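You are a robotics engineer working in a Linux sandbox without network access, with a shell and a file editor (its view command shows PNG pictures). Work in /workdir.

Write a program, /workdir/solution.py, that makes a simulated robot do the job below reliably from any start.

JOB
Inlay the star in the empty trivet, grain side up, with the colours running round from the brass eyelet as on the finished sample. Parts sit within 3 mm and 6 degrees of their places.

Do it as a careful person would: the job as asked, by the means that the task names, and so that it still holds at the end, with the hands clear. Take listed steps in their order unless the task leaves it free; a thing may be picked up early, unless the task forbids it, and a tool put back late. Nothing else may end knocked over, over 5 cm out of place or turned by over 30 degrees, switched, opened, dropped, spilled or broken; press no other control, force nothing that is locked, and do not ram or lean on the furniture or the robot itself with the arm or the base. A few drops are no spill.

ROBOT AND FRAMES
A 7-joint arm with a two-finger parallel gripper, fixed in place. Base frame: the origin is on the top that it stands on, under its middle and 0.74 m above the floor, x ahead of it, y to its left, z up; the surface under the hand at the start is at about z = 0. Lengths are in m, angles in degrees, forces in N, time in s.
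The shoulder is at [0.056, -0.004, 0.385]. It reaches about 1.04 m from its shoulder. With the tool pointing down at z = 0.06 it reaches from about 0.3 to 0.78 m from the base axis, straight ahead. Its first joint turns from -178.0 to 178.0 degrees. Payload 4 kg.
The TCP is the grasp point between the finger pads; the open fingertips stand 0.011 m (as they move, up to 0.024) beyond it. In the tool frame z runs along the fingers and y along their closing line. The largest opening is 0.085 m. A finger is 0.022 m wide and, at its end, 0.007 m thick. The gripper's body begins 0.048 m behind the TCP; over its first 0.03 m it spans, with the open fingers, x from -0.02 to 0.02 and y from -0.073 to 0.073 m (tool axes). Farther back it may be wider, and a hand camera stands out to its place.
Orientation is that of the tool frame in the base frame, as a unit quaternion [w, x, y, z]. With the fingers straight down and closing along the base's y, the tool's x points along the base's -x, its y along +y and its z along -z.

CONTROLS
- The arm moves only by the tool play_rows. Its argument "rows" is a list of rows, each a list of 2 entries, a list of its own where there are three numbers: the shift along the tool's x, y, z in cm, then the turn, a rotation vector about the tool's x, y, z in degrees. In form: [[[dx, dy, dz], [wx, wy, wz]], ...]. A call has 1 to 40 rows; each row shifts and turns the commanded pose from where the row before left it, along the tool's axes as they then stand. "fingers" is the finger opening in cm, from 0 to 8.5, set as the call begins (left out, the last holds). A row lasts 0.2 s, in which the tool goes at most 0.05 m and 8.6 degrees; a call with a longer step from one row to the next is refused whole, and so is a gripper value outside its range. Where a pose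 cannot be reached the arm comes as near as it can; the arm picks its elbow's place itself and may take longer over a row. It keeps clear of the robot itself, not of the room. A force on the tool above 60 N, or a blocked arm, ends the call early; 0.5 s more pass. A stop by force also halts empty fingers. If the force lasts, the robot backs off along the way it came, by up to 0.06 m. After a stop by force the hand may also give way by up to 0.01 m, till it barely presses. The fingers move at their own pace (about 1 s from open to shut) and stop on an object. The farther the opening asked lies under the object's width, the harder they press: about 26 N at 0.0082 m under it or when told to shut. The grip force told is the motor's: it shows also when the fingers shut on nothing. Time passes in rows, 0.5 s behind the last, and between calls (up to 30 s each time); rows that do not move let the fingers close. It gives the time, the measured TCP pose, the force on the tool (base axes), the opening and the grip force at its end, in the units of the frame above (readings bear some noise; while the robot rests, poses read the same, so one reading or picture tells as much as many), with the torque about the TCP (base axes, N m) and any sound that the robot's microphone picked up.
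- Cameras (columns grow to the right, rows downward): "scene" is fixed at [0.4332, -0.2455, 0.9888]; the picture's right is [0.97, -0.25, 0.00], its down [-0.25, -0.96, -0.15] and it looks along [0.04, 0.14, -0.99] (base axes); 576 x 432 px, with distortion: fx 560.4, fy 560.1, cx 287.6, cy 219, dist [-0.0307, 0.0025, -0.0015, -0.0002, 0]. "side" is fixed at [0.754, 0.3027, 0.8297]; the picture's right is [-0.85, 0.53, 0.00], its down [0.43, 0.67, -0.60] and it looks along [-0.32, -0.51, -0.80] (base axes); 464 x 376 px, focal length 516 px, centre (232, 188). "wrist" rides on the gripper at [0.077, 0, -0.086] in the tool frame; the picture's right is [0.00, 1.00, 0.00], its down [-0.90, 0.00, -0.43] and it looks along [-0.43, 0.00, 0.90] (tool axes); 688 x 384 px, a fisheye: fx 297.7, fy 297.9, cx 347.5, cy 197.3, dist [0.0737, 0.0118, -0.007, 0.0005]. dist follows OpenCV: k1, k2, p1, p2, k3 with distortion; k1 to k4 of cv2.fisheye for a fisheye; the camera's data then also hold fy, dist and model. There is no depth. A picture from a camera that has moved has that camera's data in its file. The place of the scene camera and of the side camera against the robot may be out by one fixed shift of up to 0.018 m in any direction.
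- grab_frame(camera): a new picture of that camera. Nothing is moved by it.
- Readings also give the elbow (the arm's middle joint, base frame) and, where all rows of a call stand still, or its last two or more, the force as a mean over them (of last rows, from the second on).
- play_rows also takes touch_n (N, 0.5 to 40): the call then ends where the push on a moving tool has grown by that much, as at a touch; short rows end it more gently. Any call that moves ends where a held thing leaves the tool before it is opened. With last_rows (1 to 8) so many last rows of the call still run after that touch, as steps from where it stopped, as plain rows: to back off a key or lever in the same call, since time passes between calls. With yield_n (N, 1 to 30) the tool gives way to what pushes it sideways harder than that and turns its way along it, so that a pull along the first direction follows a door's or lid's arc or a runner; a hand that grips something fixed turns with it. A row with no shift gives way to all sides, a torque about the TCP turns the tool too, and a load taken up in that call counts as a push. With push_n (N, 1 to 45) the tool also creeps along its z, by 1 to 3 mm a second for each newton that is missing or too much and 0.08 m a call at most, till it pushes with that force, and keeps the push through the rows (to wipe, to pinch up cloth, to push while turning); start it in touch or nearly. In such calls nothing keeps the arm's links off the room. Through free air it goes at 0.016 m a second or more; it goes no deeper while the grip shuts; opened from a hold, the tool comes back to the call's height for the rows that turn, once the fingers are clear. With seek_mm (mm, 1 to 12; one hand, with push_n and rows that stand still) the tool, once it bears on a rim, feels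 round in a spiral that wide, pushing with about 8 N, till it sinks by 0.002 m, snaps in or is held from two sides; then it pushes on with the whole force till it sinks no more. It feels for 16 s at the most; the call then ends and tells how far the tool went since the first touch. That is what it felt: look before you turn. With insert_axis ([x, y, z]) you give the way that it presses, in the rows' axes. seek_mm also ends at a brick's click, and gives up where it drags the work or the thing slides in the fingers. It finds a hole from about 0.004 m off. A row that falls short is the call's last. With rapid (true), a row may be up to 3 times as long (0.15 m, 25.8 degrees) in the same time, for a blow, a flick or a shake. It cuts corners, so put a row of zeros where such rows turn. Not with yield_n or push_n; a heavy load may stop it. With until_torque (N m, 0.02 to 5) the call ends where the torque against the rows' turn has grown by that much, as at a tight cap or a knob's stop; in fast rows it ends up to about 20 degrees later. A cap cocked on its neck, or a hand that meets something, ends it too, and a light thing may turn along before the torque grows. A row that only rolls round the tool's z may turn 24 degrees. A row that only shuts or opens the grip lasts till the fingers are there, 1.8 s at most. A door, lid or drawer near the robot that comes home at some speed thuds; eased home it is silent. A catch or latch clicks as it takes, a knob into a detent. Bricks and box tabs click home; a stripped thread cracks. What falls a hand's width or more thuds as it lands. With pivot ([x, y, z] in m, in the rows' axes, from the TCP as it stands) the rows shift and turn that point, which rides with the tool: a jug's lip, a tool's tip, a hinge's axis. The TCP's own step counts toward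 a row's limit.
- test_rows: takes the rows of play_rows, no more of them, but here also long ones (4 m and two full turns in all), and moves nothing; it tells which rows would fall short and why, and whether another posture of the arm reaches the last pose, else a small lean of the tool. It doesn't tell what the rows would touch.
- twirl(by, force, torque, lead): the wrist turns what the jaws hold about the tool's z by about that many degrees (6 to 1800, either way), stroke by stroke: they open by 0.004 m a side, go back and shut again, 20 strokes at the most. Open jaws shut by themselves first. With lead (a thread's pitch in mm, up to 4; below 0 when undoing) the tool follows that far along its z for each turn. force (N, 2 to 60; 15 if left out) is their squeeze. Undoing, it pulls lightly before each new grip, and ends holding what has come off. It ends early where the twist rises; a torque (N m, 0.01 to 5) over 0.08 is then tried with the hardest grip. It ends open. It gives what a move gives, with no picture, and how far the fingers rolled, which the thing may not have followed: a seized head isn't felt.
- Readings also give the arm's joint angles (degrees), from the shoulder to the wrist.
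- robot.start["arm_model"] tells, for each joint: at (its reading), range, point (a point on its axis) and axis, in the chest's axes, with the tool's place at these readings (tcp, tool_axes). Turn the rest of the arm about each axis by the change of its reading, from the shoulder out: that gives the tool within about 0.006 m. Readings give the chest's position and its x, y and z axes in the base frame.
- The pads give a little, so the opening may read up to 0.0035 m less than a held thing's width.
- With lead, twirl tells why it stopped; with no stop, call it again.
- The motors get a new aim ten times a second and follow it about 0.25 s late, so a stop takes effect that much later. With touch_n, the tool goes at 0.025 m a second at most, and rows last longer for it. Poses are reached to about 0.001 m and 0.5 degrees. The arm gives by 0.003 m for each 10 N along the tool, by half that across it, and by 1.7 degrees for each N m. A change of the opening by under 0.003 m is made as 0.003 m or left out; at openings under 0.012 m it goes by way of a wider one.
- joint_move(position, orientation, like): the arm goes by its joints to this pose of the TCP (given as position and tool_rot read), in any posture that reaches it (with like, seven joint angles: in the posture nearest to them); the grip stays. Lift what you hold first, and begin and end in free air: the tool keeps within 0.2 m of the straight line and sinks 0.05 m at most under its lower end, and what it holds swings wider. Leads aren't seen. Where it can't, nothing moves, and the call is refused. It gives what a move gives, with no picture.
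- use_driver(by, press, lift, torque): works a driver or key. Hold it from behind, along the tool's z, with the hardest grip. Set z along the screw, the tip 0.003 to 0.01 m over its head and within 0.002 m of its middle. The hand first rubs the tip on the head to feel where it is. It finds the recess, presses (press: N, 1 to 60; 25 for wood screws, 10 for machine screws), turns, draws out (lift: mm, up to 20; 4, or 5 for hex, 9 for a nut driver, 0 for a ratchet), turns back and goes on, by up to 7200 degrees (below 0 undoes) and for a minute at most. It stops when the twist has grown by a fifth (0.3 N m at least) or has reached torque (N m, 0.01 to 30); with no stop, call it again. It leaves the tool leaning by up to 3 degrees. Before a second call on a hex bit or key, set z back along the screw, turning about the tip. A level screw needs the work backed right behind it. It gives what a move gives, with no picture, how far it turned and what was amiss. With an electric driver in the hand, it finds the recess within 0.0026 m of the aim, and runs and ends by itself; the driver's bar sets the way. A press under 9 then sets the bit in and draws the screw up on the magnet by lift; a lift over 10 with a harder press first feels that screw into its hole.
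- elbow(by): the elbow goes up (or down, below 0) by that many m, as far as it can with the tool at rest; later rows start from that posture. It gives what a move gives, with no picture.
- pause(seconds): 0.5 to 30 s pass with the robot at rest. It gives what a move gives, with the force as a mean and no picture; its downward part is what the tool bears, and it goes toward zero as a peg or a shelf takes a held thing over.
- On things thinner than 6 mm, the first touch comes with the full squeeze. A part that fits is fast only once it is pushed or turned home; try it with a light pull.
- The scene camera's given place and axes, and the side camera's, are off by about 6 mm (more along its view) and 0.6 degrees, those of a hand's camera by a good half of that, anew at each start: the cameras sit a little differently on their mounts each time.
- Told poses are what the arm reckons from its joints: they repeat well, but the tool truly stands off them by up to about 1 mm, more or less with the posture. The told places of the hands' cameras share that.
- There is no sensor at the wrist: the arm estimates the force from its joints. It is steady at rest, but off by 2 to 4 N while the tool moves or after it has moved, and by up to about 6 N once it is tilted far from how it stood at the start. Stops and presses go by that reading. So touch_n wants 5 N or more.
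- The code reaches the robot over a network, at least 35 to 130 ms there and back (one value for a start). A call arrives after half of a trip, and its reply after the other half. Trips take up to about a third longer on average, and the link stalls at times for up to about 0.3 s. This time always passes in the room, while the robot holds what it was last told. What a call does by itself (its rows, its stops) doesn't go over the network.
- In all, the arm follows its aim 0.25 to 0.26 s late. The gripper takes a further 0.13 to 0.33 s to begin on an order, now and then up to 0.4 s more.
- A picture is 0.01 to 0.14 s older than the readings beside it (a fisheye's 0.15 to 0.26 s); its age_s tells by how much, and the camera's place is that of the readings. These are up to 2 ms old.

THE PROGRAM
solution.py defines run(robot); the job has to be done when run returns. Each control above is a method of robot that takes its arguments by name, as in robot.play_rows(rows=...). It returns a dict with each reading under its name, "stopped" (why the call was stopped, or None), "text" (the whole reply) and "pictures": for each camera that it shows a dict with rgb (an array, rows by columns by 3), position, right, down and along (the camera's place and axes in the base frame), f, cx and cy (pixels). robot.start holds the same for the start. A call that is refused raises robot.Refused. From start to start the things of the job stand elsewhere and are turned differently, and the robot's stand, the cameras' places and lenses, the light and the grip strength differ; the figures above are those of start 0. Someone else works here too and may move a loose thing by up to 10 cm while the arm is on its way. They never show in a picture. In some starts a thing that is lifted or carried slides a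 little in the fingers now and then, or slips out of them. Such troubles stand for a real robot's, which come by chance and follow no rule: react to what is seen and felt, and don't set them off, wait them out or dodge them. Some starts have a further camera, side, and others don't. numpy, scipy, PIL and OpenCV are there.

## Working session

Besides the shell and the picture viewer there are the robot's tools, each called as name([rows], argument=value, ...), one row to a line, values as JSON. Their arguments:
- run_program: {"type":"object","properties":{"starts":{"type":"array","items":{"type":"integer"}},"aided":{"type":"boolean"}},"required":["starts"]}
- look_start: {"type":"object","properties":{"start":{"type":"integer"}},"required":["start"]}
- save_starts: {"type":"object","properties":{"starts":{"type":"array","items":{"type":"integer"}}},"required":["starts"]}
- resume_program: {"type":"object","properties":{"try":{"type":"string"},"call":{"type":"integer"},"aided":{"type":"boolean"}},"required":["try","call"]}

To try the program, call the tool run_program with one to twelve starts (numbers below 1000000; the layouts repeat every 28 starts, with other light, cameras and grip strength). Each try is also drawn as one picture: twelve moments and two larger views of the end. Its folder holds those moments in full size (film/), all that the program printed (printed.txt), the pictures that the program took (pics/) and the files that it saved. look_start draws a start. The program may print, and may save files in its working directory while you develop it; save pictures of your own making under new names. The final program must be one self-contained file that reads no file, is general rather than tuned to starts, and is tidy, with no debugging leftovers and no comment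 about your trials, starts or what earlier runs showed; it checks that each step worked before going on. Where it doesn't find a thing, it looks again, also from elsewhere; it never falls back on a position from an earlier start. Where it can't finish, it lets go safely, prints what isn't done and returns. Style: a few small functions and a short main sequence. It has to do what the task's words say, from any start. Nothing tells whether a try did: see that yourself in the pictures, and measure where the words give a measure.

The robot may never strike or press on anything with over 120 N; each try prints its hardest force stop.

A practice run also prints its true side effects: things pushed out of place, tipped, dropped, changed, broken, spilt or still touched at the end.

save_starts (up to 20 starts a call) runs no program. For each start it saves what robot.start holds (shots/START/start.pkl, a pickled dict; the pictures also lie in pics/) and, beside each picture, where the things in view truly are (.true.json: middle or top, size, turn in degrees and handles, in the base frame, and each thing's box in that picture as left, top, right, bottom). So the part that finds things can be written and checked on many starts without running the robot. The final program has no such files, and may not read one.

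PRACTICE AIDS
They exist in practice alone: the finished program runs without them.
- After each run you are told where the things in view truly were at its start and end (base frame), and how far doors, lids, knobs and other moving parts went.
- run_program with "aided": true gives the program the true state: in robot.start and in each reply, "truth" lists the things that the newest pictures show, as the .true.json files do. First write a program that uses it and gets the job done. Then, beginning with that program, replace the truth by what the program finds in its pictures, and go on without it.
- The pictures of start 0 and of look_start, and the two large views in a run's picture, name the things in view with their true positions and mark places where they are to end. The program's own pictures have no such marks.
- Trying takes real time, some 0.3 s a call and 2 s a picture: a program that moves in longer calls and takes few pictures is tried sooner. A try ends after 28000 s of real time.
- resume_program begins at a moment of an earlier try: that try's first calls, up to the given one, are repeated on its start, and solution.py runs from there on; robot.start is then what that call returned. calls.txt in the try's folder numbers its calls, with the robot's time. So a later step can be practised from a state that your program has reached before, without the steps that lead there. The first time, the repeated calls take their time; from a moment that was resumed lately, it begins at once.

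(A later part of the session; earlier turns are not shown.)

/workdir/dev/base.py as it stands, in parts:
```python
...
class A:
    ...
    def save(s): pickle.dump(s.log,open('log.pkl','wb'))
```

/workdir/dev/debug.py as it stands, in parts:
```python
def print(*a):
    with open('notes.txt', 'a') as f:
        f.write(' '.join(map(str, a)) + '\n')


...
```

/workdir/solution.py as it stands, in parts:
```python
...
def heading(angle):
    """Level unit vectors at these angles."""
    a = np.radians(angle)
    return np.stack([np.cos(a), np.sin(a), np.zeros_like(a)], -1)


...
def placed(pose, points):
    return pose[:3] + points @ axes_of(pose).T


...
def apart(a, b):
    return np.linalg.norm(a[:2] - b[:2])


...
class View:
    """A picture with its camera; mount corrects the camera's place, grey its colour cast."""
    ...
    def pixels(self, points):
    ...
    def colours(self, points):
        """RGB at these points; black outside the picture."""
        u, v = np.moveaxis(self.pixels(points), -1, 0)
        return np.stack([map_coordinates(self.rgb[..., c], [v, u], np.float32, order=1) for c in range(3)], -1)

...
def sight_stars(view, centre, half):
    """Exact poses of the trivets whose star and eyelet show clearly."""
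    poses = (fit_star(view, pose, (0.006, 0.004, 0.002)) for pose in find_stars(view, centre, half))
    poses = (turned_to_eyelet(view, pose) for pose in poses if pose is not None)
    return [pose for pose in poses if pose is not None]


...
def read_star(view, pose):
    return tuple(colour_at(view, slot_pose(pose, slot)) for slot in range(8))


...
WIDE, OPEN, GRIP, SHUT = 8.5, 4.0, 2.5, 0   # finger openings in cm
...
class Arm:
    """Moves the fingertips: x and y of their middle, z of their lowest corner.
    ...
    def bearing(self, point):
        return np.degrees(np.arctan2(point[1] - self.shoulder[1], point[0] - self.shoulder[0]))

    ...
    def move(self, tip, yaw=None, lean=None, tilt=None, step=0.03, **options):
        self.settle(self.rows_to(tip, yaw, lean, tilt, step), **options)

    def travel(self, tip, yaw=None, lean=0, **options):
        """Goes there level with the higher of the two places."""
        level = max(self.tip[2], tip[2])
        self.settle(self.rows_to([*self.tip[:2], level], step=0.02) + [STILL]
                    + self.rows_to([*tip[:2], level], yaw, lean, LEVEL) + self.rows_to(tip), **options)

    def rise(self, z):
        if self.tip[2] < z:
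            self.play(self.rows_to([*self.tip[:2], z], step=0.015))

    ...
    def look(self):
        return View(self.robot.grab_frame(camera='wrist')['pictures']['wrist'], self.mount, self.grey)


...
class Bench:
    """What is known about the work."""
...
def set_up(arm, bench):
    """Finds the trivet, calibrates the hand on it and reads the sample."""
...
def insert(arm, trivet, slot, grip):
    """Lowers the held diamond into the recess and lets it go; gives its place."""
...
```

run_program(starts=[1414,2718,31415,60601,45678,99991], aided=false)

```text
start 1414: the program ran to its end; ended at 701 s after 368 calls; force stops 0; side effects: none; picture: runs/029_start1414/film.png
truly, at the start (base frame, m): leather diamond middle [0.497, -0.371, 0.016], turned 20.0 degrees; leather diamond middle [0.508, -0.055, 0.016], turned 115.0 degrees; leather diamond middle [0.637, -0.242, 0.016], turned 20.0 degrees; leather diamond middle [0.626, -0.074, 0.016], turned 115.0 degrees; leather diamond middle [0.553, -0.006, 0.016], turned 115.0 degrees; leather diamond middle [0.567, -0.307, 0.016], turned 20.0 degrees; leather diamond middle [0.581, -0.123, 0.016], turned 115.0 degrees; leather diamond middle [0.428, -0.436, 0.016], turned 20.0 degrees; finished sample middle [0.286, 0.063, 0.005], turned 59.0 degrees; short inlay rest middle [0.567, -0.065, 0.007], turned 47.0 degrees; leather trivet middle [0.4, -0.216, 0.013], turned 45.0 degrees
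truly, at the end (base frame, m): leather diamond middle [0.417, -0.258, 0.015], turned -67.0 degrees; leather diamond middle [0.417, -0.175, 0.015], turned 67.0 degrees; leather diamond middle [0.443, -0.199, 0.015], turned 22.0 degrees; leather diamond middle [0.442, -0.234, 0.015], turned -23.0 degrees; leather diamond middle [0.384, -0.175, 0.015], turned 112.0 degrees; leather diamond middle [0.383, -0.258, 0.015], turned 67.0 degrees; leather diamond middle [0.359, -0.233, 0.015], turned 22.0 degrees; leather diamond middle [0.359, -0.199, 0.015], turned -23.0 degrees; leather trivet middle [0.4, -0.216, 0.013], turned 45.0 degrees; long inlay rest middle [0.534, -0.34, 0.007], turned 43.0 degrees; short inlay rest middle [0.568, -0.065, 0.007], turned 47.0 degrees; finished sample middle [0.286, 0.063, 0.005], turned 59.0 degrees; cap nut middle [0.089, -0.34, 0.01], turned -45.0 degrees
Trouble: stopped in row 12: the held thing left the tool; the commanded pose is now the measured one
Trouble: stopped in row 10: the held thing left the tool; the commanded pose is now the measured one
Trouble: the cream diamond could not be gripped where it lay
Trouble: stopped in row 9: the held thing left the tool; the commanded pose is now the measured one
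The star is inlaid.

start 2718: the program ran to its end; ended at 903 s after 456 calls; force stops 0; side effects: none; picture: runs/029_start2718/film.png
truly, at the start (base frame, m): leather diamond middle [0.609, 0.203, 0.016], turned 66.0 degrees; leather diamond middle [0.383, 0.41, 0.016], turned 149.0 degrees; leather diamond middle [0.615, 0.393, 0.016], turned 66.0 degrees; leather diamond middle [0.491, 0.461, 0.016], turned 149.0 degrees; leather diamond middle [0.392, 0.475, 0.016], turned 149.0 degrees; leather diamond middle [0.612, 0.298, 0.016], turned 66.0 degrees; leather diamond middle [0.482, 0.396, 0.016], turned 149.0 degrees; leather diamond middle [0.606, 0.108, 0.016], turned 66.0 degrees; leaflet middle [0.469, -0.26, 0.133], turned -90.0 degrees; cap nut middle [0.303, -0.078, 0.01], turned 0.0 degrees; leather washer middle [0.303, -0.142, 0.004], turned -90.0 degrees; leather washer middle [0.303, -0.206, 0.004], turned -90.0 degrees; leather washer middle [0.303, -0.27, 0.004], turned -90.0 degrees; leather washer middle [0.239, -0.142, 0.004], turned -90.0 degrees; leather washer middle [0.239, -0.078, 0.004], turned -90.0 degrees; leather washer middle [0.239, -0.206, 0.004], turned -90.0 degrees
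truly, at the end (base frame, m): leather diamond middle [0.477, 0.214, 0.015], turned 158.0 degrees; leather diamond middle [0.451, 0.19, 0.015], turned -67.0 degrees; leather diamond middle [0.453, 0.273, 0.015], turned 68.0 degrees; leather diamond middle [0.477, 0.248, 0.015], turned 23.0 degrees; leather diamond middle [0.393, 0.248, 0.015], turned 158.0 degrees; leather diamond middle [0.418, 0.273, 0.015], turned 112.0 degrees; leather diamond middle [0.418, 0.19, 0.015], turned 68.0 degrees; leather diamond middle [0.393, 0.213, 0.015], turned 23.0 degrees; leather trivet middle [0.435, 0.231, 0.013], turned 90.0 degrees; short inlay rest middle [0.438, 0.437, 0.007], turned 82.0 degrees; long inlay rest middle [0.613, 0.251, 0.007], turned 88.0 degrees; finished sample middle [0.147, 0.347, 0.005], turned 98.0 degrees; cap nut middle [0.303, -0.078, 0.01], turned 0.0 degrees
Trouble: stopped in row 17: the held thing left the tool; the commanded pose is now the measured one
Trouble: the red diamond could not be gripped where it lay
Trouble: the red diamond could not be gripped where it lay
Trouble: the red diamond could not be gripped where it lay
Trouble: the red diamond could not be gripped where it lay
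The star is inlaid.

start 31415: the program ran to its end; ended at 496 s after 271 calls; force stops 0; side effects: none; picture: runs/029_start31415/film.png
truly, at the start (base frame, m): leather diamond middle [0.604, -0.27, 0.016], turned 24.0 degrees; leather diamond middle [0.573, 0.022, 0.016], turned 116.0 degrees; leather diamond middle [0.735, -0.132, 0.016], turned 24.0 degrees; leather diamond middle [0.691, 0.005, 0.016], turned 116.0 degrees; leather diamond middle [0.617, 0.072, 0.016], turned 116.0 degrees; leather diamond middle [0.67, -0.201, 0.016], turned 24.0 degrees; leather diamond middle [0.647, -0.044, 0.016], turned 116.0 degrees; leather diamond middle [0.539, -0.339, 0.016], turned 24.0 degrees; short inlay rest middle [0.632, 0.014, 0.007], turned 48.0 degrees; finished sample middle [0.341, 0.122, 0.005], turned 75.0 degrees; leather trivet middle [0.47, -0.145, 0.013], turned 45.0 degrees
truly, at the end (base frame, m): leather diamond middle [0.487, -0.187, 0.015], turned 112.0 degrees; leather diamond middle [0.453, -0.187, 0.015], turned -113.0 degrees; leather diamond middle [0.513, -0.128, 0.015], turned 22.0 degrees; leather diamond middle [0.512, -0.163, 0.015], turned -23.0 degrees; leather diamond middle [0.453, -0.103, 0.015], turned 112.0 degrees; leather diamond middle [0.488, -0.103, 0.015], turned 66.0 degrees; leather diamond middle [0.429, -0.162, 0.015], turned -158.0 degrees; leather diamond middle [0.428, -0.127, 0.015], turned -23.0 degrees; leather trivet middle [0.47, -0.145, 0.013], turned 45.0 degrees; long inlay rest middle [0.638, -0.236, 0.007], turned 46.0 degrees; short inlay rest middle [0.633, 0.014, 0.007], turned 48.0 degrees; finished sample middle [0.341, 0.122, 0.005], turned 75.0 degrees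; cap nut middle [0.159, -0.269, 0.01], turned -45.0 degrees
The star is inlaid.

start 60601: the program ran to its end; ended at 471 s after 264 calls; force stops 0; side effects: none; picture: runs/029_start60601/film.png
truly, at the start (base frame, m): leather diamond middle [0.655, -0.208, 0.016], turned 16.0 degrees; leather diamond middle [0.634, 0.078, 0.016], turned 114.0 degrees; leather diamond middle [0.804, -0.089, 0.016], turned 16.0 degrees; leather diamond middle [0.752, 0.057, 0.016], turned 114.0 degrees; leather diamond middle [0.679, 0.126, 0.016], turned 114.0 degrees; leather diamond middle [0.73, -0.148, 0.016], turned 16.0 degrees; leather diamond middle [0.707, 0.009, 0.016], turned 114.0 degrees; leather diamond middle [0.581, -0.267, 0.016], turned 16.0 degrees; finished sample middle [0.43, 0.164, 0.005], turned 50.0 degrees
truly, at the end (base frame, m): leather diamond middle [0.558, -0.116, 0.015], turned 113.0 degrees; leather diamond middle [0.523, -0.117, 0.015], turned -112.0 degrees; leather diamond middle [0.583, -0.057, 0.015], turned -158.0 degrees; leather diamond middle [0.582, -0.092, 0.015], turned -22.0 degrees; leather diamond middle [0.524, -0.033, 0.015], turned 114.0 degrees; leather diamond middle [0.558, -0.032, 0.015], turned 68.0 degrees; leather diamond middle [0.499, -0.092, 0.015], turned -157.0 degrees; leather diamond middle [0.499, -0.057, 0.015], turned -23.0 degrees; leather trivet middle [0.541, -0.074, 0.013], turned 45.0 degrees; short inlay rest middle [0.694, 0.068, 0.007], turned 47.0 degrees; long inlay rest middle [0.693, -0.178, 0.007], turned 39.0 degrees; finished sample middle [0.43, 0.164, 0.005], turned 50.0 degrees; cap nut middle [0.23, -0.199, 0.01], turned -45.0 degrees
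The star is inlaid.

start 45678: the program ran to its end; ended at 776 s after 385 calls; force stops 0; side effects: none; picture: runs/029_start45678/film.png
truly, at the start (base frame, m): leather diamond middle [0.523, -0.352, 0.016], turned 24.0 degrees; leather diamond middle [0.523, -0.027, 0.016], turned 109.0 degrees; leather diamond middle [0.654, -0.214, 0.016], turned 24.0 degrees; leather diamond middle [0.638, -0.058, 0.016], turned 109.0 degrees; leather diamond middle [0.572, 0.017, 0.016], turned 109.0 degrees; leather diamond middle [0.588, -0.283, 0.016], turned 24.0 degrees; leather diamond middle [0.589, -0.102, 0.016], turned 109.0 degrees; leather diamond middle [0.457, -0.421, 0.016], turned 24.0 degrees; leaflet middle [0.112, -0.551, 0.133], turned -135.0 degrees; cap nut middle [0.124, -0.305, 0.01], turned -45.0 degrees; leather washer middle [0.079, -0.35, 0.004], turned -135.0 degrees; leather trivet middle [0.435, -0.18, 0.013], turned 45.0 degrees; leather washer middle [0.079, -0.259, 0.004], turned -135.0 degrees; leather washer middle [0.033, -0.395, 0.004], turned -135.0 degrees; leather washer middle [0.033, -0.305, 0.004], turned -135.0 degrees; long inlay rest middle [0.555, -0.317, 0.007], turned 46.0 degrees
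truly, at the end (base frame, m): leather diamond middle [0.452, -0.223, 0.015], turned -68.0 degrees; leather diamond middle [0.417, -0.223, 0.015], turned -113.0 degrees; leather diamond middle [0.477, -0.163, 0.015], turned 22.0 degrees; leather diamond middle [0.392, -0.163, 0.015], turned 157.0 degrees; leather diamond middle [0.417, -0.138, 0.015], turned 112.0 degrees; leather diamond middle [0.452, -0.139, 0.015], turned 67.0 degrees; leather diamond middle [0.392, -0.198, 0.015], turned -158.0 degrees; leather diamond middle [0.477, -0.198, 0.015], turned 157.0 degrees; leather trivet middle [0.435, -0.181, 0.013], turned 45.0 degrees; long inlay rest middle [0.557, -0.318, 0.007], turned 46.0 degrees; short inlay rest middle [0.581, -0.042, 0.007], turned 41.0 degrees; finished sample middle [0.312, 0.114, 0.005], turned 14.0 degrees; cap nut middle [0.124, -0.305, 0.01], turned -45.0 degrees
Trouble: stopped in row 25: the held thing left the tool; the commanded pose is now the measured one
Trouble: the cream diamond could not be gripped where it lay
Trouble: stopped in row 5: the held thing left the tool; the commanded pose is now the measured one
Trouble: the blue diamond could not be gripped where it lay
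Trouble: the blue diamond could not be gripped where it lay
The star is inlaid.

start 99991: the program ran to its end; ended at 482 s after 263 calls; force stops 0; side effects: none; picture: runs/029_start99991/film.png
truly, at the start (base frame, m): leather diamond middle [0.586, -0.213, 0.016], turned 28.0 degrees; leather diamond middle [0.51, 0.031, 0.016], turned 112.0 degrees; leather diamond middle [0.706, -0.066, 0.016], turned 28.0 degrees; leather diamond middle [0.628, 0.007, 0.016], turned 112.0 degrees; leather diamond middle [0.557, 0.078, 0.016], turned 112.0 degrees; leather diamond middle [0.646, -0.14, 0.016], turned 28.0 degrees; leather diamond middle [0.581, -0.04, 0.016], turned 112.0 degrees; leather diamond middle [0.526, -0.286, 0.016], turned 28.0 degrees; leaflet middle [0.111, -0.474, 0.133], turned -133.0 degrees; cap nut middle [0.124, -0.234, 0.01], turned -45.0 degrees; leather washer middle [0.079, -0.279, 0.004], turned -135.0 degrees; leather trivet middle [0.435, -0.109, 0.013], turned 45.0 degrees; leather washer middle [0.033, -0.325, 0.004], turned -135.0 degrees; leather washer middle [0.079, -0.189, 0.004], turned -135.0 degrees; leather washer middle [0.033, -0.234, 0.004], turned -135.0 degrees; leather washer middle [-0.012, -0.37, 0.004], turned -135.0 degrees
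truly, at the end (base frame, m): leather diamond middle [0.453, -0.15, 0.015], turned 112.0 degrees; leather diamond middle [0.419, -0.149, 0.015], turned -113.0 degrees; leather diamond middle [0.478, -0.091, 0.015], turned 22.0 degrees; leather diamond middle [0.478, -0.126, 0.015], turned -23.0 degrees; leather diamond middle [0.418, -0.066, 0.015], turned 112.0 degrees; leather diamond middle [0.453, -0.067, 0.015], turned 67.0 degrees; leather diamond middle [0.393, -0.126, 0.015], turned -158.0 degrees; leather diamond middle [0.394, -0.091, 0.015], turned -23.0 degrees; leather trivet middle [0.436, -0.109, 0.013], turned 45.0 degrees; short inlay rest middle [0.57, 0.019, 0.007], turned 45.0 degrees; long inlay rest middle [0.617, -0.176, 0.007], turned 51.0 degrees; finished sample middle [0.314, 0.163, 0.005], turned 58.0 degrees; cap nut middle [0.124, -0.234, 0.01], turned -45.0 degrees
The star is inlaid.
```

View /workdir/runs/029_start1414/film.png

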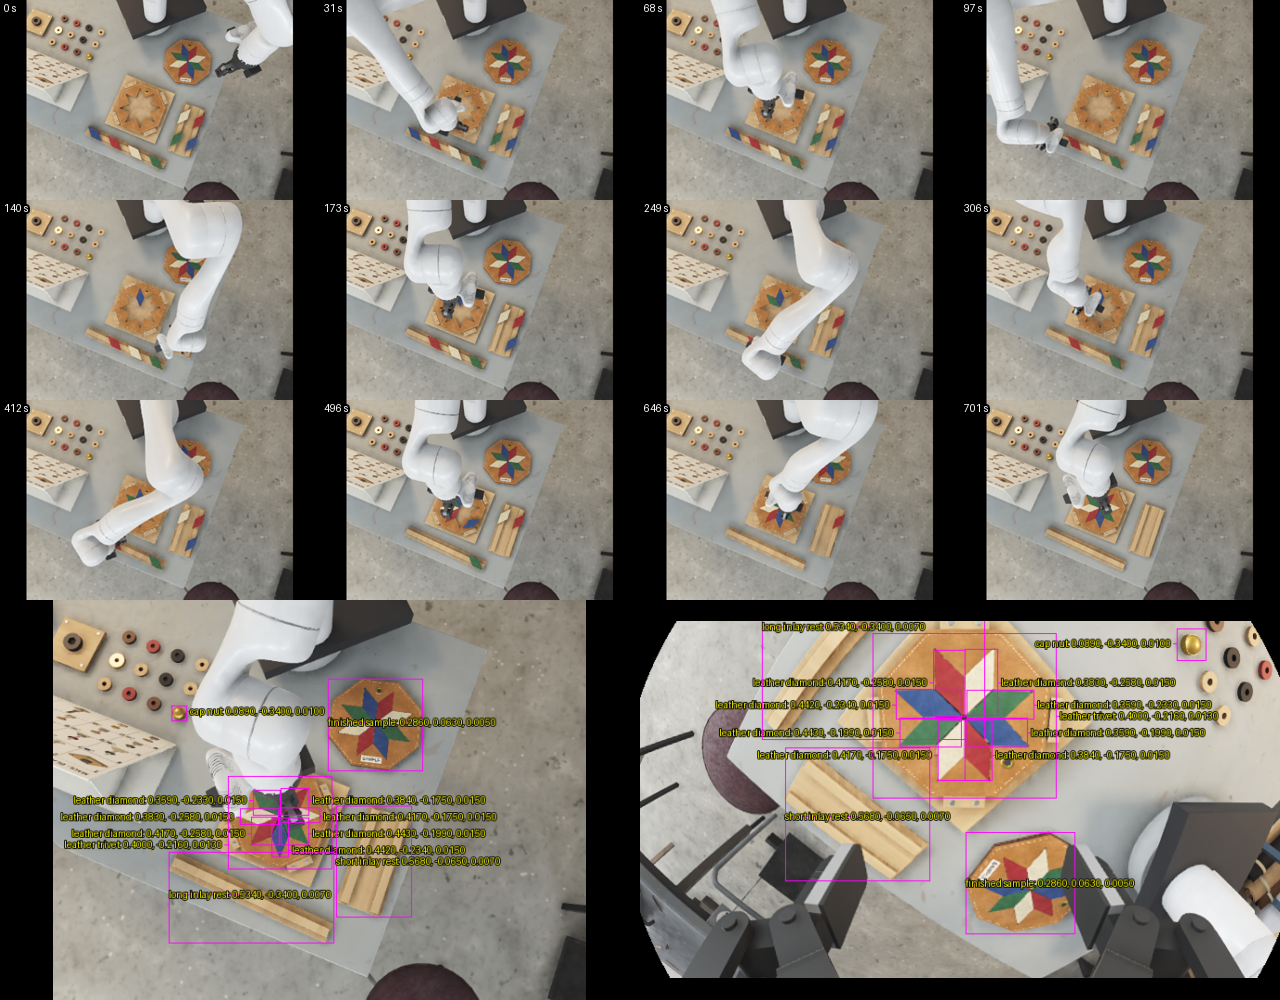

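```bash
cd /workdir && ls runs/029_start1414 runs/029_start1414/film && ls runs/029_start1414/pics | tail -12 && ls dev
```

```text
runs/029_start1414:
calls.txt
film
film.png
pics
printed.txt
solution.py

runs/029_start1414/film:
00_0s.png
01_31s.png
02_68s.png
03_97s.png
04_140s.png
05_173s.png
06_249s.png
07_306s.png
08_412s.png
09_496s.png
10_646s.png
11_701s.png
382_wrist.json
382_wrist.png
385_wrist.json
385_wrist.png
392_wrist.json
392_wrist.png
397_wrist.json
397_wrist.png
400_wrist.json
400_wrist.png
411_wrist.json
411_wrist.png
act.py
act_old.py
act_v2.py
act_v3.py
act_v4.py
an1.py
an10.py
an11.py
an12.py
an13.py
an2.py
an3.py
an4.py
an5.py
an6.py
an7.py
an8.py
an9.py
ba.py
base.py
build.sh
calls.py
col.py
crop.py
debug.py
drop.py
drop_rest.py
ev.py
exp1.py
exp_push.py
final.py
geo.py
gs.sh
lg.py
logm.py
mc1.py
mont.py
moved.py
notes.txt
o1.txt
o2.txt
ov.py
prof.py
rep.py
rv.py
sl.py
stats.py
summ.py
t_find.py
t_find2.py
t_find3.py
t_groove.py
t_insp.py
t_insp2.py
variants.py
vision.py
vision_old.py
vision_v2.py
vision_v3.py
vision_v4.py
```

```bash
cd /workdir && cat runs/029_start1414/pics/411_wrist.json && cat > dev/endcheck.py <<'EOF'
"""Side by side: the sample and the finished trivet, seen from above, eyelet at the top."""
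import glob, json, sys
import numpy as np, cv2
from PIL import Image
sys.path.insert(0, '/workdir')
import solution as S

def load(path):
    d = json.load(open(path[:-4] + '.json'))
    d = {k: np.array(v) if isinstance(v, list) else v for k, v in d.items()}
    d['rgb'] = np.array(Image.open(path).convert('RGB'))
    return d

def top(view, pose, n=220):
    s = np.linspace(0.115, -0.115, n)
    x, y = np.meshgrid(s, s, indexing='ij')      # rows: x down from the eyelet; columns: y to the left
    return np.uint8(np.clip(view.colours(S.placed(pose, np.stack([x, y, 0 * x], -1))), 0, 255))

tiles = []
for run in sys.argv[2:]:
    pics = sorted(glob.glob(run + '/pics/*_wrist.png'), key=lambda p: int(p.split('/')[-1].split('_')[0]))
    first = S.View(load(pics[1]))
    last = S.View(load(pics[-1]), grey=first.grey)
    poses = S.sight_stars(last, last.position, 0.2)
    trivet = min(poses, key=lambda p: S.apart(p, last.position))
    best = None
    for p in pics[:14] + sorted(glob.glob(run + '/pics/*_scene.png'))[:3] + sorted(glob.glob(run + '/pics/*_side.png'))[:3]:
        v = S.View(load(p))
        for q in S.sight_stars(v, trivet, 0.55):
            if S.apart(q, trivet) > 0.15 and set(S.read_star(v, q)) <= set(S.COLOURS):
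                px = v.pixels(S.placed(q, S.STAR))
                area = abs(cv2.contourArea(np.float32(px)))
                if best is None or area > best[0]:
                    best = area, v, q
    _, v, q = best
    a, b = S.read_star(v, q), S.read_star(last, trivet)
    print(run, a == b, b)
    tile = np.hstack([top(v, q), top(last, trivet), np.zeros((220, 12, 3), np.uint8)]).copy()
    cv2.putText(tile, run.split('start')[-1] + ' sample', (2, 14), 0, 0.5, (255, 255, 0), 1)
    cv2.putText(tile, 'result', (224, 14), 0, 0.5, (255, 255, 0), 1)
    tiles.append(tile)
while len(tiles) % 3:
    tiles.append(np.zeros_like(tiles[0]))
Image.fromarray(np.vstack([np.hstack(tiles[i:i + 3]) for i in range(0, len(tiles), 3)])).save(sys.argv[1])
EOF
python3 dev/endcheck.py view/end_028_029.png runs/028_start* runs/029_start*
```

```text
{"position": [0.4001, -0.2676, 0.2085], "right": [-1.0, 0.0061, -0.0004], "down": [0.0054, 0.9018, 0.4322], "along": [0.003, 0.4322, -0.9018], "f": 297.7, "cx": 347.5, "cy": 197.3, "fy": 297.9, "dist": [0.0737, 0.0118, -0.007, 0.0005], "model": "fisheye", "age_s": 0.216}runs/028_start123456 True ('blue', 'green', 'cream', 'red', 'blue', 'green', 'cream', 'red')
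runs/028_start27 True ('blue', 'green', 'cream', 'red', 'blue', 'green', 'cream', 'red')
runs/028_start31 True ('blue', 'green', 'cream', 'red', 'blue', 'green', 'cream', 'red')
runs/028_start4021 True ('blue', 'green', 'cream', 'red', 'blue', 'green', 'cream', 'red')
runs/028_start500 True ('blue', 'green', 'cream', 'red', 'blue', 'green', 'cream', 'red')
runs/028_start777 True ('blue', 'green', 'cream', 'red', 'blue', 'green', 'cream', 'red')
runs/028_start88888 True ('blue', 'green', 'cream', 'red', 'blue', 'green', 'cream', 'red')
runs/028_start9050 True ('blue', 'green', 'cream', 'red', 'blue', 'green', 'cream', 'red')
runs/029_start1414 True ('blue', 'green', 'cream', 'red', 'blue', 'green', 'cream', 'red')
runs/029_start2718 True ('blue', 'green', 'cream', 'red', 'blue', 'green', 'cream', 'red')
runs/029_start31415 True ('blue', 'green', 'cream', 'red', 'blue', 'green', 'cream', 'red')
runs/029_start45678 True ('blue', 'green', 'cream', 'red', 'blue', 'green', 'cream', 'red')
runs/029_start60601 True ('blue', 'green', 'cream', 'red', 'blue', 'green', 'cream', 'red')
runs/029_start99991 True ('blue', 'green', 'cream', 'red', 'blue', 'green', 'cream', 'red')
```

View /workdir/view/end_028_029.png

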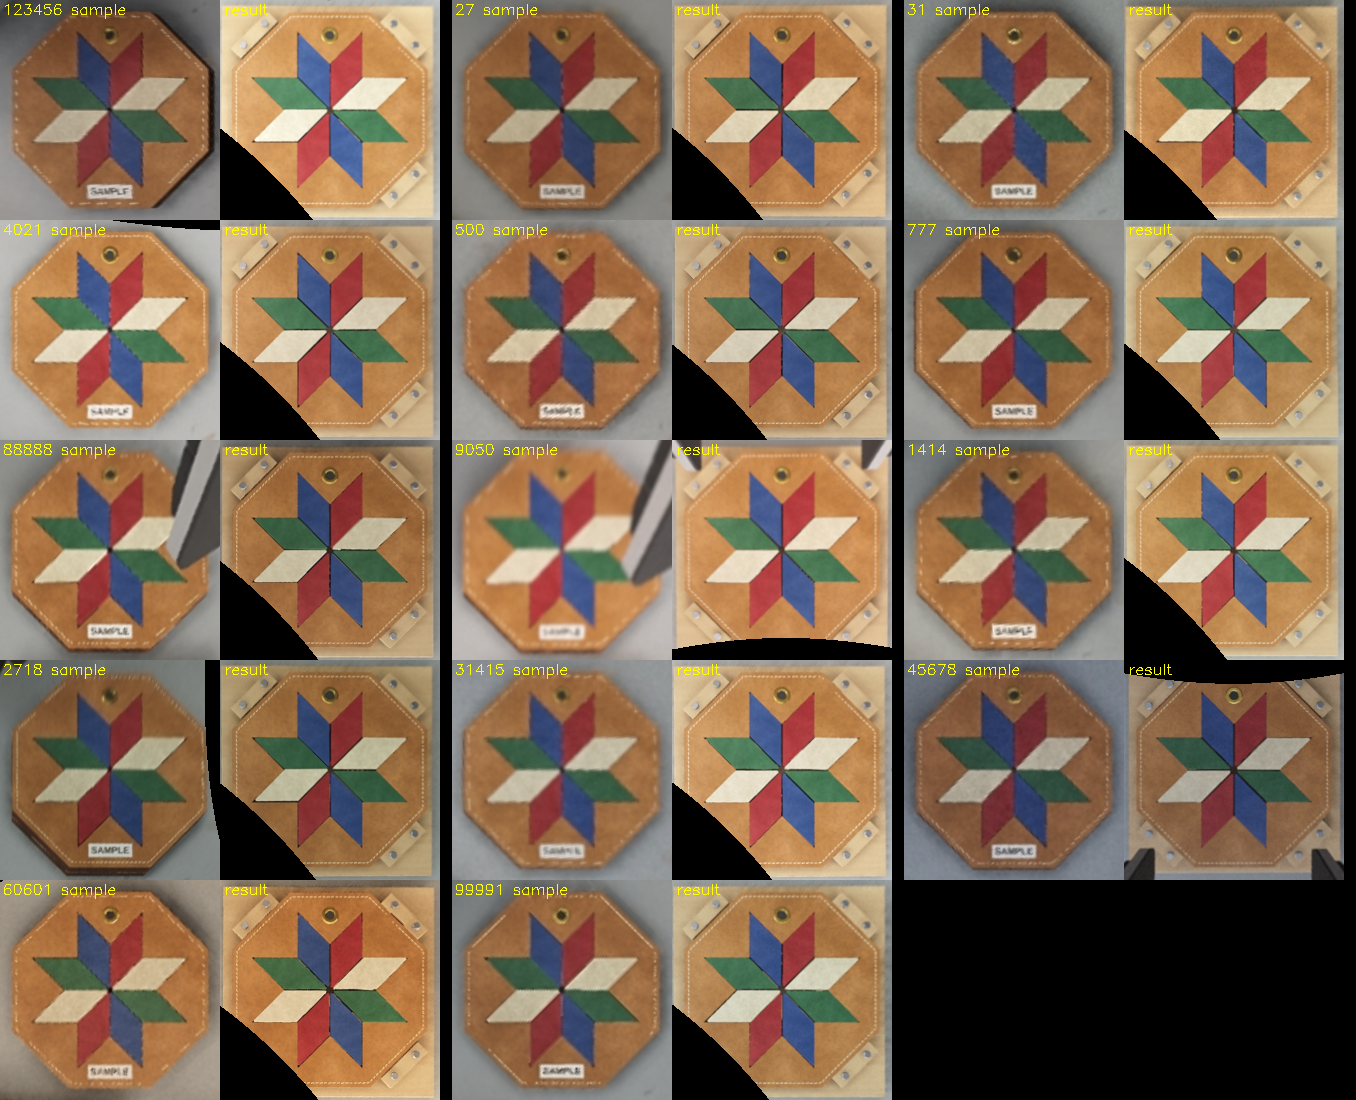

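```bash
cd /workdir && python3 - <<'EOF'
import numpy as np
T = {
1414: ((.4,-.216,45),[(.417,-.258,-67),(.417,-.175,67),(.443,-.199,22),(.442,-.234,-23),(.384,-.175,112),(.383,-.258,67),(.359,-.233,22),(.359,-.199,-23)]),
2718: ((.435,.231,90),[(.477,.214,158),(.451,.19,-67),(.453,.273,68),(.477,.248,23),(.393,.248,158),(.418,.273,112),(.418,.19,68),(.393,.213,23)]),
31415: ((.47,-.145,45),[(.487,-.187,112),(.453,-.187,-113),(.513,-.128,22),(.512,-.163,-23),(.453,-.103,112),(.488,-.103,66),(.429,-.162,-158),(.428,-.127,-23)]),
60601: ((.541,-.074,45),[(.558,-.116,113),(.523,-.117,-112),(.583,-.057,-158),(.582,-.092,-22),(.524,-.033,114),(.558,-.032,68),(.499,-.092,-157),(.499,-.057,-23)]),
45678: ((.435,-.181,45),[(.452,-.223,-68),(.417,-.223,-113),(.477,-.163,22),(.392,-.163,157),(.417,-.138,112),(.452,-.139,67),(.392,-.198,-158),(.477,-.198,157)]),
99991: ((.436,-.109,45),[(.453,-.15,112),(.419,-.149,-113),(.478,-.091,22),(.478,-.126,-23),(.418,-.066,112),(.453,-.067,67),(.393,-.126,-158),(.394,-.091,-23)]),
}
for s,((x,y,t),D) in T.items():
    for R in (0.0165/np.sin(np.pi/8), 0.017/np.sin(np.pi/8)):
        e=[];a=[]
        for dx,dy,dt in D:
            k=np.round((np.degrees(np.arctan2(dy-y,dx-x))-t-22.5)/45); ang=t+22.5+45*k
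            e.append(1000*np.hypot(dx-x-R*np.cos(np.radians(ang)),dy-y-R*np.sin(np.radians(ang)))); a.append(abs((dt-ang+90)%180-90))
        print(s,'R %.1f'%(R*1000),'max mm %.1f'%max(e),'max deg',max(a), end='   ')
    print()
EOF
grep -n "grab_frame\|stopped" runs/029_start2718/calls.txt | sed -n 1,5p; cat dev/mont.py | head -30; grep -n "note(" dev/act.py | head -40; sed -n 1,8p runs/029_start2718/calls.txt
```

```text
1414 R 43.1 max mm 3.2 max deg 0.5   1414 R 44.4 max mm 2.0 max deg 0.5   
2718 R 43.1 max mm 2.6 max deg 0.5   2718 R 44.4 max mm 1.4 max deg 0.5   
31415 R 43.1 max mm 3.2 max deg 1.5   31415 R 44.4 max mm 2.0 max deg 1.5   
60601 R 43.1 max mm 3.5 max deg 1.5   60601 R 44.4 max mm 2.2 max deg 1.5   
45678 R 43.1 max mm 3.5 max deg 0.5   45678 R 44.4 max mm 2.2 max deg 0.5   
99991 R 43.1 max mm 3.5 max deg 0.5   99991 R 44.4 max mm 2.2 max deg 0.5   
3:3 7.8 s grab_frame
5:5 14.4 s grab_frame
7:7 17.8 s grab_frame
9:9 22.2 s grab_frame
11:11 26.6 s grab_frame
import pickle,cv2,numpy as np,sys
def load(i): return pickle.load(open(f'/workdir/shots/{i}/start.pkl','rb'))
if __name__=='__main__':
  for k in range(0,28,6):
    ims=[]
    for i in range(k,k+6):
        im=load(i)['pictures']['scene']['rgb'][:,:,::-1].copy()
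        im=cv2.resize(im,(576,432))
        cv2.putText(im,str(i),(5,25),0,0.9,(0,255,255),2)
        ims.append(im)
    cv2.imwrite(f'view/m{k}.png',np.vstack([np.hstack(ims[:3]),np.hstack(ims[3:])]))
108:        note('   err', (self.reading['position'] - self.tcp) * 1000, 'j', self.reading['joint angles'][2::2]) if np.linalg.norm(self.reading['position'] - self.tcp) > 0.0012 else None
250:    note('mount', mount_leeway[:3] * change[:3] * 1000, mount_leeway[3:] * change[3:6], 'res', np.array([np.percentile(np.abs(m), 70) for m in misfits(change)]), 'grey', arm.grey)
267:    note('finger', height, rim[2], arm.finger)
275:            note('  sample', pose[:4], order)
290:    note('trivet', bench.trivet)
319:    for p in bench.loose * bool(views): note('  ', p.colour, p.pose[:3], p.pose[3], p.score)
356:    note('  LAID', colour, None if pose is None else np.r_[(pose - place)[:2] @ axes_of(place)[:2, :2] * 1000, (pose - place)[3]])
365:    note('  FLUSH' if abs(proud) < 0.0015 else '  PROUD', proud * 1000)
483:    note('  way', overlap[0, 0], cost.min())
506:    note('  lane', cost.min(), offsets.ravel()[offset] * 1000, BEARINGS[bearing], length * 3, glancing[offset, bearing, 0] * 1000)
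521:    note('  rest', rest[:2] * 1000, rest[3], np.max(scores), along * 1000, across * 1000)
539:    note('  SLIDE drag at', spot * 1000, 'by', shift * 1000)
547:    note('  SLIDE push at', spot * 1000, 'by', shift * 1000)
564:        note('  PUTOFF', colour)
611:        note('pick', piece.colour, pose[:3], 'yaw', yaw, 'lean', lean, 'skew', skew)
631:    note('  top', pose[2], 'tilt', pose[4:], 'held up', held_up * 1000, 'gap', arm.reading['finger_gap'], arm.reading['finger_force'], 'j', arm.reading['joint angles'][2::2])
633:        note('  MISSED')
660:    note('  inhand', (pose - expected)[:3] @ arm.axes * 1000, (pose - expected)[3:])
681:        note('  error', error[:3] * 1000, turn, error[5])
694:    note('  down', held_up * 1000, arm.reading['ft_force'])
719:        note('SLOT', bench.slot, 'try', bench.tries[bench.slot], 't', arm.reading['time_s'])
761:    note('time', arm.reading['time_s'])
1 1.8 s play_rows
2 7.7 s play_rows
3 7.8 s grab_frame
4 14.3 s play_rows
5 14.4 s grab_frame
6 17.8 s play_rows
7 17.8 s grab_frame
8 22.2 s play_rows
```

View /workdir/runs/029_start2718/film.png

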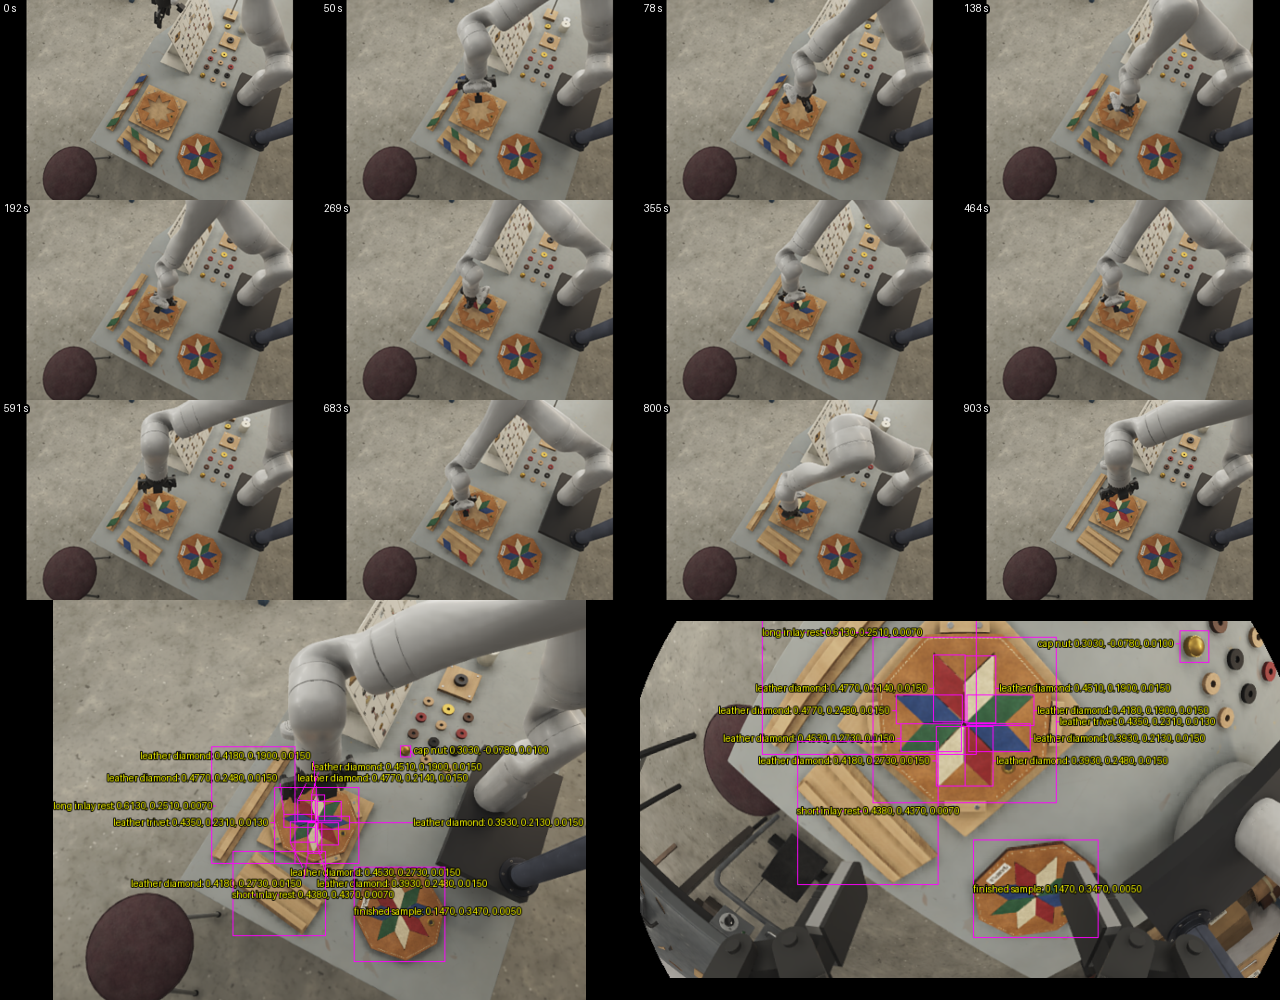

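```bash
cd /workdir && cat dev/notes.txt | head -80; ls shots/0; python3 -c "
import json
d=json.load(open('shots/0/pics/000_scene.true.json')) if __import__('os').path.exists('shots/0/pics/000_scene.true.json') else None
print(json.dumps(d)[:3000])
"; find shots/0 -type f | head; ls start0 start0/pics
```

```text
0 | scene 10 n2 wwwwwwww bgcrbgcr | wrist 8 n2 wwwwwwww bgcrbgcr | side 9 n2 wwwwwwww bgcrbgcr 1.9
1 | scene 14 n2 wwwwwwww bgcrbgcr | wrist 1 n2 wwwwwwww | side 11 n2 wwwwwwww bgcrbgcr 1.8
2 | scene 19 n2 wwwwwwww bgcrbgcr | wrist 4 n1 | side 17 n2 wwwwwwww bgcrbgcr 1.8
3 | scene 11 n3 wwwwwwww wwwwwwww bgcrbgcr | wrist 11 n2 wwwwwwww bgcrbgcr | side 9 n2 bgcrbgcr 1.7
4 | scene 7 n2 wwwwwwww bgcrbgcr | wrist 8 n2 wwwwwwww | side 7 n2 wwwwwwww bgcrbgcr 1.7
5 | scene 10 n2 wwwwwwww bgcrbgcr | wrist 17 n2 wwyyyyww bgcrbgcr | side 9 n2 wwwwwwww bgcrbgcr 1.8
pics
start.pkl
{"time_s": 0.0, "things": [{"name": "leather diamond", "centre": [0.605, -0.291, 0.016], "size": [0.083, 0.036, 0.006], "yaw": 22.0, "tilt": 0, "foot_top_z": [0.013, 0.019], "box": [369, 283, 408, 313]}, {"name": "leather diamond", "centre": [0.517, -0.023, 0.016], "size": [0.083, 0.036, 0.006], "yaw": 113.0, "tilt": 0, "foot_top_z": [0.013, 0.019], "box": [286, 144, 315, 181]}, {"name": "leather diamond", "centre": [0.74, -0.157, 0.016], "size": [0.083, 0.036, 0.006], "yaw": 22.0, "tilt": 0, "foot_top_z": [0.013, 0.019], "box": [424, 190, 461, 219]}, {"name": "leather diamond", "centre": [0.635, -0.046, 0.016], "size": [0.083, 0.036, 0.006], "yaw": 113.0, "tilt": 0, "foot_top_z": [0.013, 0.019], "box": [353, 141, 383, 177]}, {"name": "leather diamond", "centre": [0.563, 0.024, 0.016], "size": [0.083, 0.036, 0.006], "yaw": 113.0, "tilt": 0, "foot_top_z": [0.013, 0.019], "box": [305, 113, 333, 150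]}, {"name": "leather diamond", "centre": [0.673, -0.224, 0.016], "size": [0.083, 0.036, 0.006], "yaw": 22.0, "tilt": 0, "foot_top_z": [0.013, 0.019], "box": [397, 236, 435, 265]}, {"name": "leather diamond", "centre": [0.588, -0.093, 0.016], "size": [0.083, 0.036, 0.006], "yaw": 113.0, "tilt": 0, "foot_top_z": [0.013, 0.019], "box": [335, 172, 364, 209]}, {"name": "leather diamond", "centre": [0.538, -0.357, 0.016], "size": [0.083, 0.036, 0.006], "yaw": 22.0, "tilt": 0, "foot_top_z": [0.013, 0.019], "box": [341, 331, 381, 361]}, {"name": "leather trivet", "centre": [0.435, -0.18, 0.013], "size": [0.207, 0.207, 0.01], "yaw": 45.0, "tilt": 0, "foot_top_z": [0.008, 0.018], "box": [213, 197, 342, 325]}, {"name": "cap nut", "centre": [0.124, -0.305, 0.01], "size": [0.029, 0.029, 0.019], "yaw": -45.0, "tilt": 0, "foot_top_z": [0.0, 0.019], "box": [119, 368, 128, 384]}, {"name": "leather washer", "centre": [0.079, -0.259, 0.004], "size": [0.032, 0.032, 0.008], "yaw": -135.0, "tilt": 0, "foot_top_z": [0.0, 0.008]}, {"name": "leather washer", "centre": [0.079, -0.35, 0.004], "size": [0.032, 0.032, 0.008], "yaw": -135.0, "tilt": 0, "foot_top_z": [0.0, 0.008]}, {"name": "long inlay rest", "centre": [0.639, -0.257, 0.007], "size": [0.37, 0.044, 0.013], "yaw": 45.0, "tilt": 0, "foot_top_z": [0.0, 0.013], "box": [336, 180, 463, 374]}, {"name": "leaflet", "centre": [0.112, -0.551, 0.133], "size": [0.42, 0.193, 0.265], "yaw": -135.0, "tilt": 0, "foot_top_z": [0.0, 0.265], "box": [225, 428, 253, 440]}, {"name": "leather washer", "centre": [0.033, -0.305, 0.004], "size": [0.032, 0.032, 0.008], "yaw": -135.0, "tilt": 0, "foot_top_z": [0.0, 0.008]}, {"name": "finished sample", "centre": [0.274, 0.022, 0.005], "size": [0.207, 0.207, 0.01], "yaw": 44.0, "tilt": 0, "foot_top_z": [0.0, 0.01],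 "box": [101, 112, 225, 235]}]}
shots/0/start.pkl
shots/0/pics/000_wrist.true.json
shots/0/pics/000_scene.png
shots/0/pics/000_side.true.json
shots/0/pics/000_wrist.json
shots/0/pics/000_scene.json
shots/0/pics/000_scene.true.json
shots/0/pics/000_wrist.png
shots/0/pics/000_side.json
shots/0/pics/000_side.png
start0:
pics

start0/pics:
000_scene.json
000_scene.png
000_side.json
000_side.png
000_wrist.json
000_wrist.png
```

```bash
cd /workdir && cat dev/build.sh dev/final.py && sed -n 1,60p dev/moved.py && sed -n 735,775p dev/act.py
```

```text
cd /workdir; cat dev/vision.py dev/act.py $1 dev/debug.py > solution.py
python3 -c "import solution"
"""Builds solution.py without the note() lines."""
import ast
src = open('/workdir/dev/vision.py').read() + open('/workdir/dev/act.py').read()
lines = [l for l in src.split('\n') if not (l.strip().startswith('note(') or ': note(' in l)]
out = '\n'.join(lines)
ast.parse(out)
open('/workdir/solution.py', 'w').write(out)
print(len(lines), 'lines;', 'long:', [(i + 1, len(l)) for i, l in enumerate(lines) if len(l) > 120])


_inlay, _pick, _set_up, _seen, _rng = inlay, pick, set_up, set(), np.random.default_rng(5)


def _off():
    return np.r_[_rng.uniform(0.04, 0.1) * heading(_rng.uniform(0, 360)), _rng.uniform(-25, 25), 0, 0]


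def set_up(arm, bench):
    arm.robot.start['pictures'].pop('side', None)
    if 'first' not in _seen:
        _seen.add('first')
        bench.first_views = []
    _set_up(arm, bench)


def pick(arm, bench, piece):
    done = len(bench.inlaid)
    if done in (1, 4) and ('piece', done) not in _seen:
        _seen.add(('piece', done))
        piece = piece._replace(pose=piece.pose + _off())
        bench.sample = bench.sample + _off()
        note('FAKE piece+sample')
    grip = _pick(arm, bench, piece)
    if done in (0, 2, 6) and ('trivet', done) not in _seen:
        _seen.add(('trivet', done))
        off = _off()
        bench.trivet = bench.trivet + off
        note('FAKE trivet', off)
    return grip
    with suppress(Trouble):
        if arm.gripped_at is not None:
            arm.fingers(OPEN)
        arm.rise(INSPECT_Z)


def run(robot):
    arm, bench = Arm(robot), Bench([View(picture) for picture in robot.start['pictures'].values()])
    for _ in range(80):
        try:
            if bench.order is None:
                set_up(arm, bench)
            inspect(arm, bench)
            bench.slot = bench.next_slot()
            if bench.slot is None:
                break
            inlay(arm, bench)
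        except Trouble as trouble:
            print('Trouble:', trouble)
            let_go(arm)
    with suppress(Trouble):
        arm.rise(SURVEY_Z)
    if bench.missing():
        print('Not done: no diamond is inlaid in these places, counted from the eyelet:', bench.missing())
    else:
        print('The star is inlaid.')
    note('time', arm.reading['time_s'])
```

look_start(start=0)

```text
time_s: 0.0
position: [0.3553, -0.2965, 0.291]
tool_rot: [-0.001, 0.0, 1.0, 0.001]
ft_force: [0.0, 0.0, 0.0]
torque: [0.0, 0.0, 0.0]
finger_gap: 0.0852
finger_force: 0.0
joint angles: [-42.7, 21.9, 3.5, 101.8, -1.5, 56.4, -133.2]
elbow: [0.172, -0.1109, 0.7751]
chest position: [-0.0001, 0.0002, 0.3848]
chest axes: [[1.0, 0.0004, 0.0], [-0.0004, 1.0, 0.0], [0.0, 0.0, 1.0]]
pictures: runs/030_start0/pics/000_scene.png, runs/030_start0/pics/000_wrist.png, runs/030_start0/pics/000_side.png
```

View /workdir/runs/030_start0/pics/000_scene.png

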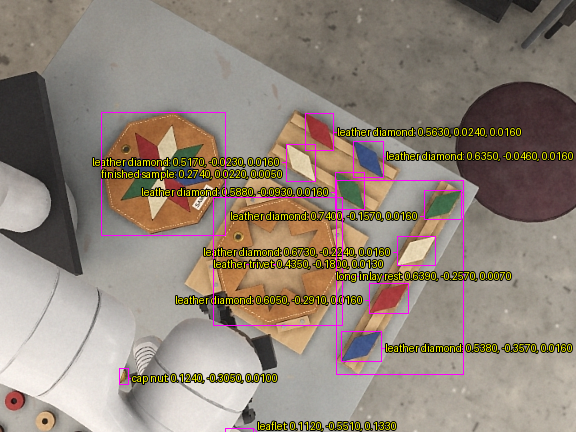

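```bash
cd /workdir && cp solution.py dev/final_029.py && cat > dev/closeup.py <<'EOF'


def run(robot):
    import pickle
    arm, bench = Arm(robot), Bench([View(picture) for picture in robot.start['pictures'].values()])
    set_up(arm, bench)
    shots = {'mount': arm.mount, 'grey': arm.grey, 'sample': bench.sample, 'trivet': bench.trivet, 'views': []}
    for name, place in (('trivet', bench.trivet), ('sample', bench.sample)):
        for turn in (120, 165, 210, 255):
            yaw = arm.bearing(place) + turn
            try:
                arm.travel([*(place[:3] + 0.065 * heading(yaw))[:2], 0.12], yaw, fingers=WIDE)
                arm.move([*(place[:3] + 0.065 * heading(yaw))[:2], 0.04])
                shots['views'].append((name, arm.look().picture))
                arm.rise(0.12)
            except Trouble as t:
                print(t)
    pickle.dump(shots, open('closeup.pkl', 'wb'))
EOF
sh dev/build.sh dev/closeup.py; cat dev/debug.py
```

```text
def print(*a):
    with open('notes.txt', 'a') as f:
        f.write(' '.join(map(str, a)) + '\n')


def note(*a):
    print(*[np.round(np.float64(x), 4 if np.abs(np.ravel(x)[:3]).max() < 1 else 2).tolist() if isinstance(x, (np.ndarray, float, np.floating)) else x for x in a])


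_run = run


def run(robot):
    import pickle
    log = []
    wrist = [0]

    class Proxy:
        start, Refused = robot.start, robot.Refused

        def __getattr__(self, name):
            def call(**kw):
                r = getattr(robot, name)(**kw)
                log.append((name, kw, dict(r)))
                if kw.get('camera') == 'wrist':
                    print('    pic', wrist[0], 'call', len(log))
                    wrist[0] += 1
                return r
            return call
    try:
        _run(Proxy())
    finally:
        pickle.dump((dict(robot.start), log), open('log.pkl', 'wb'))
```

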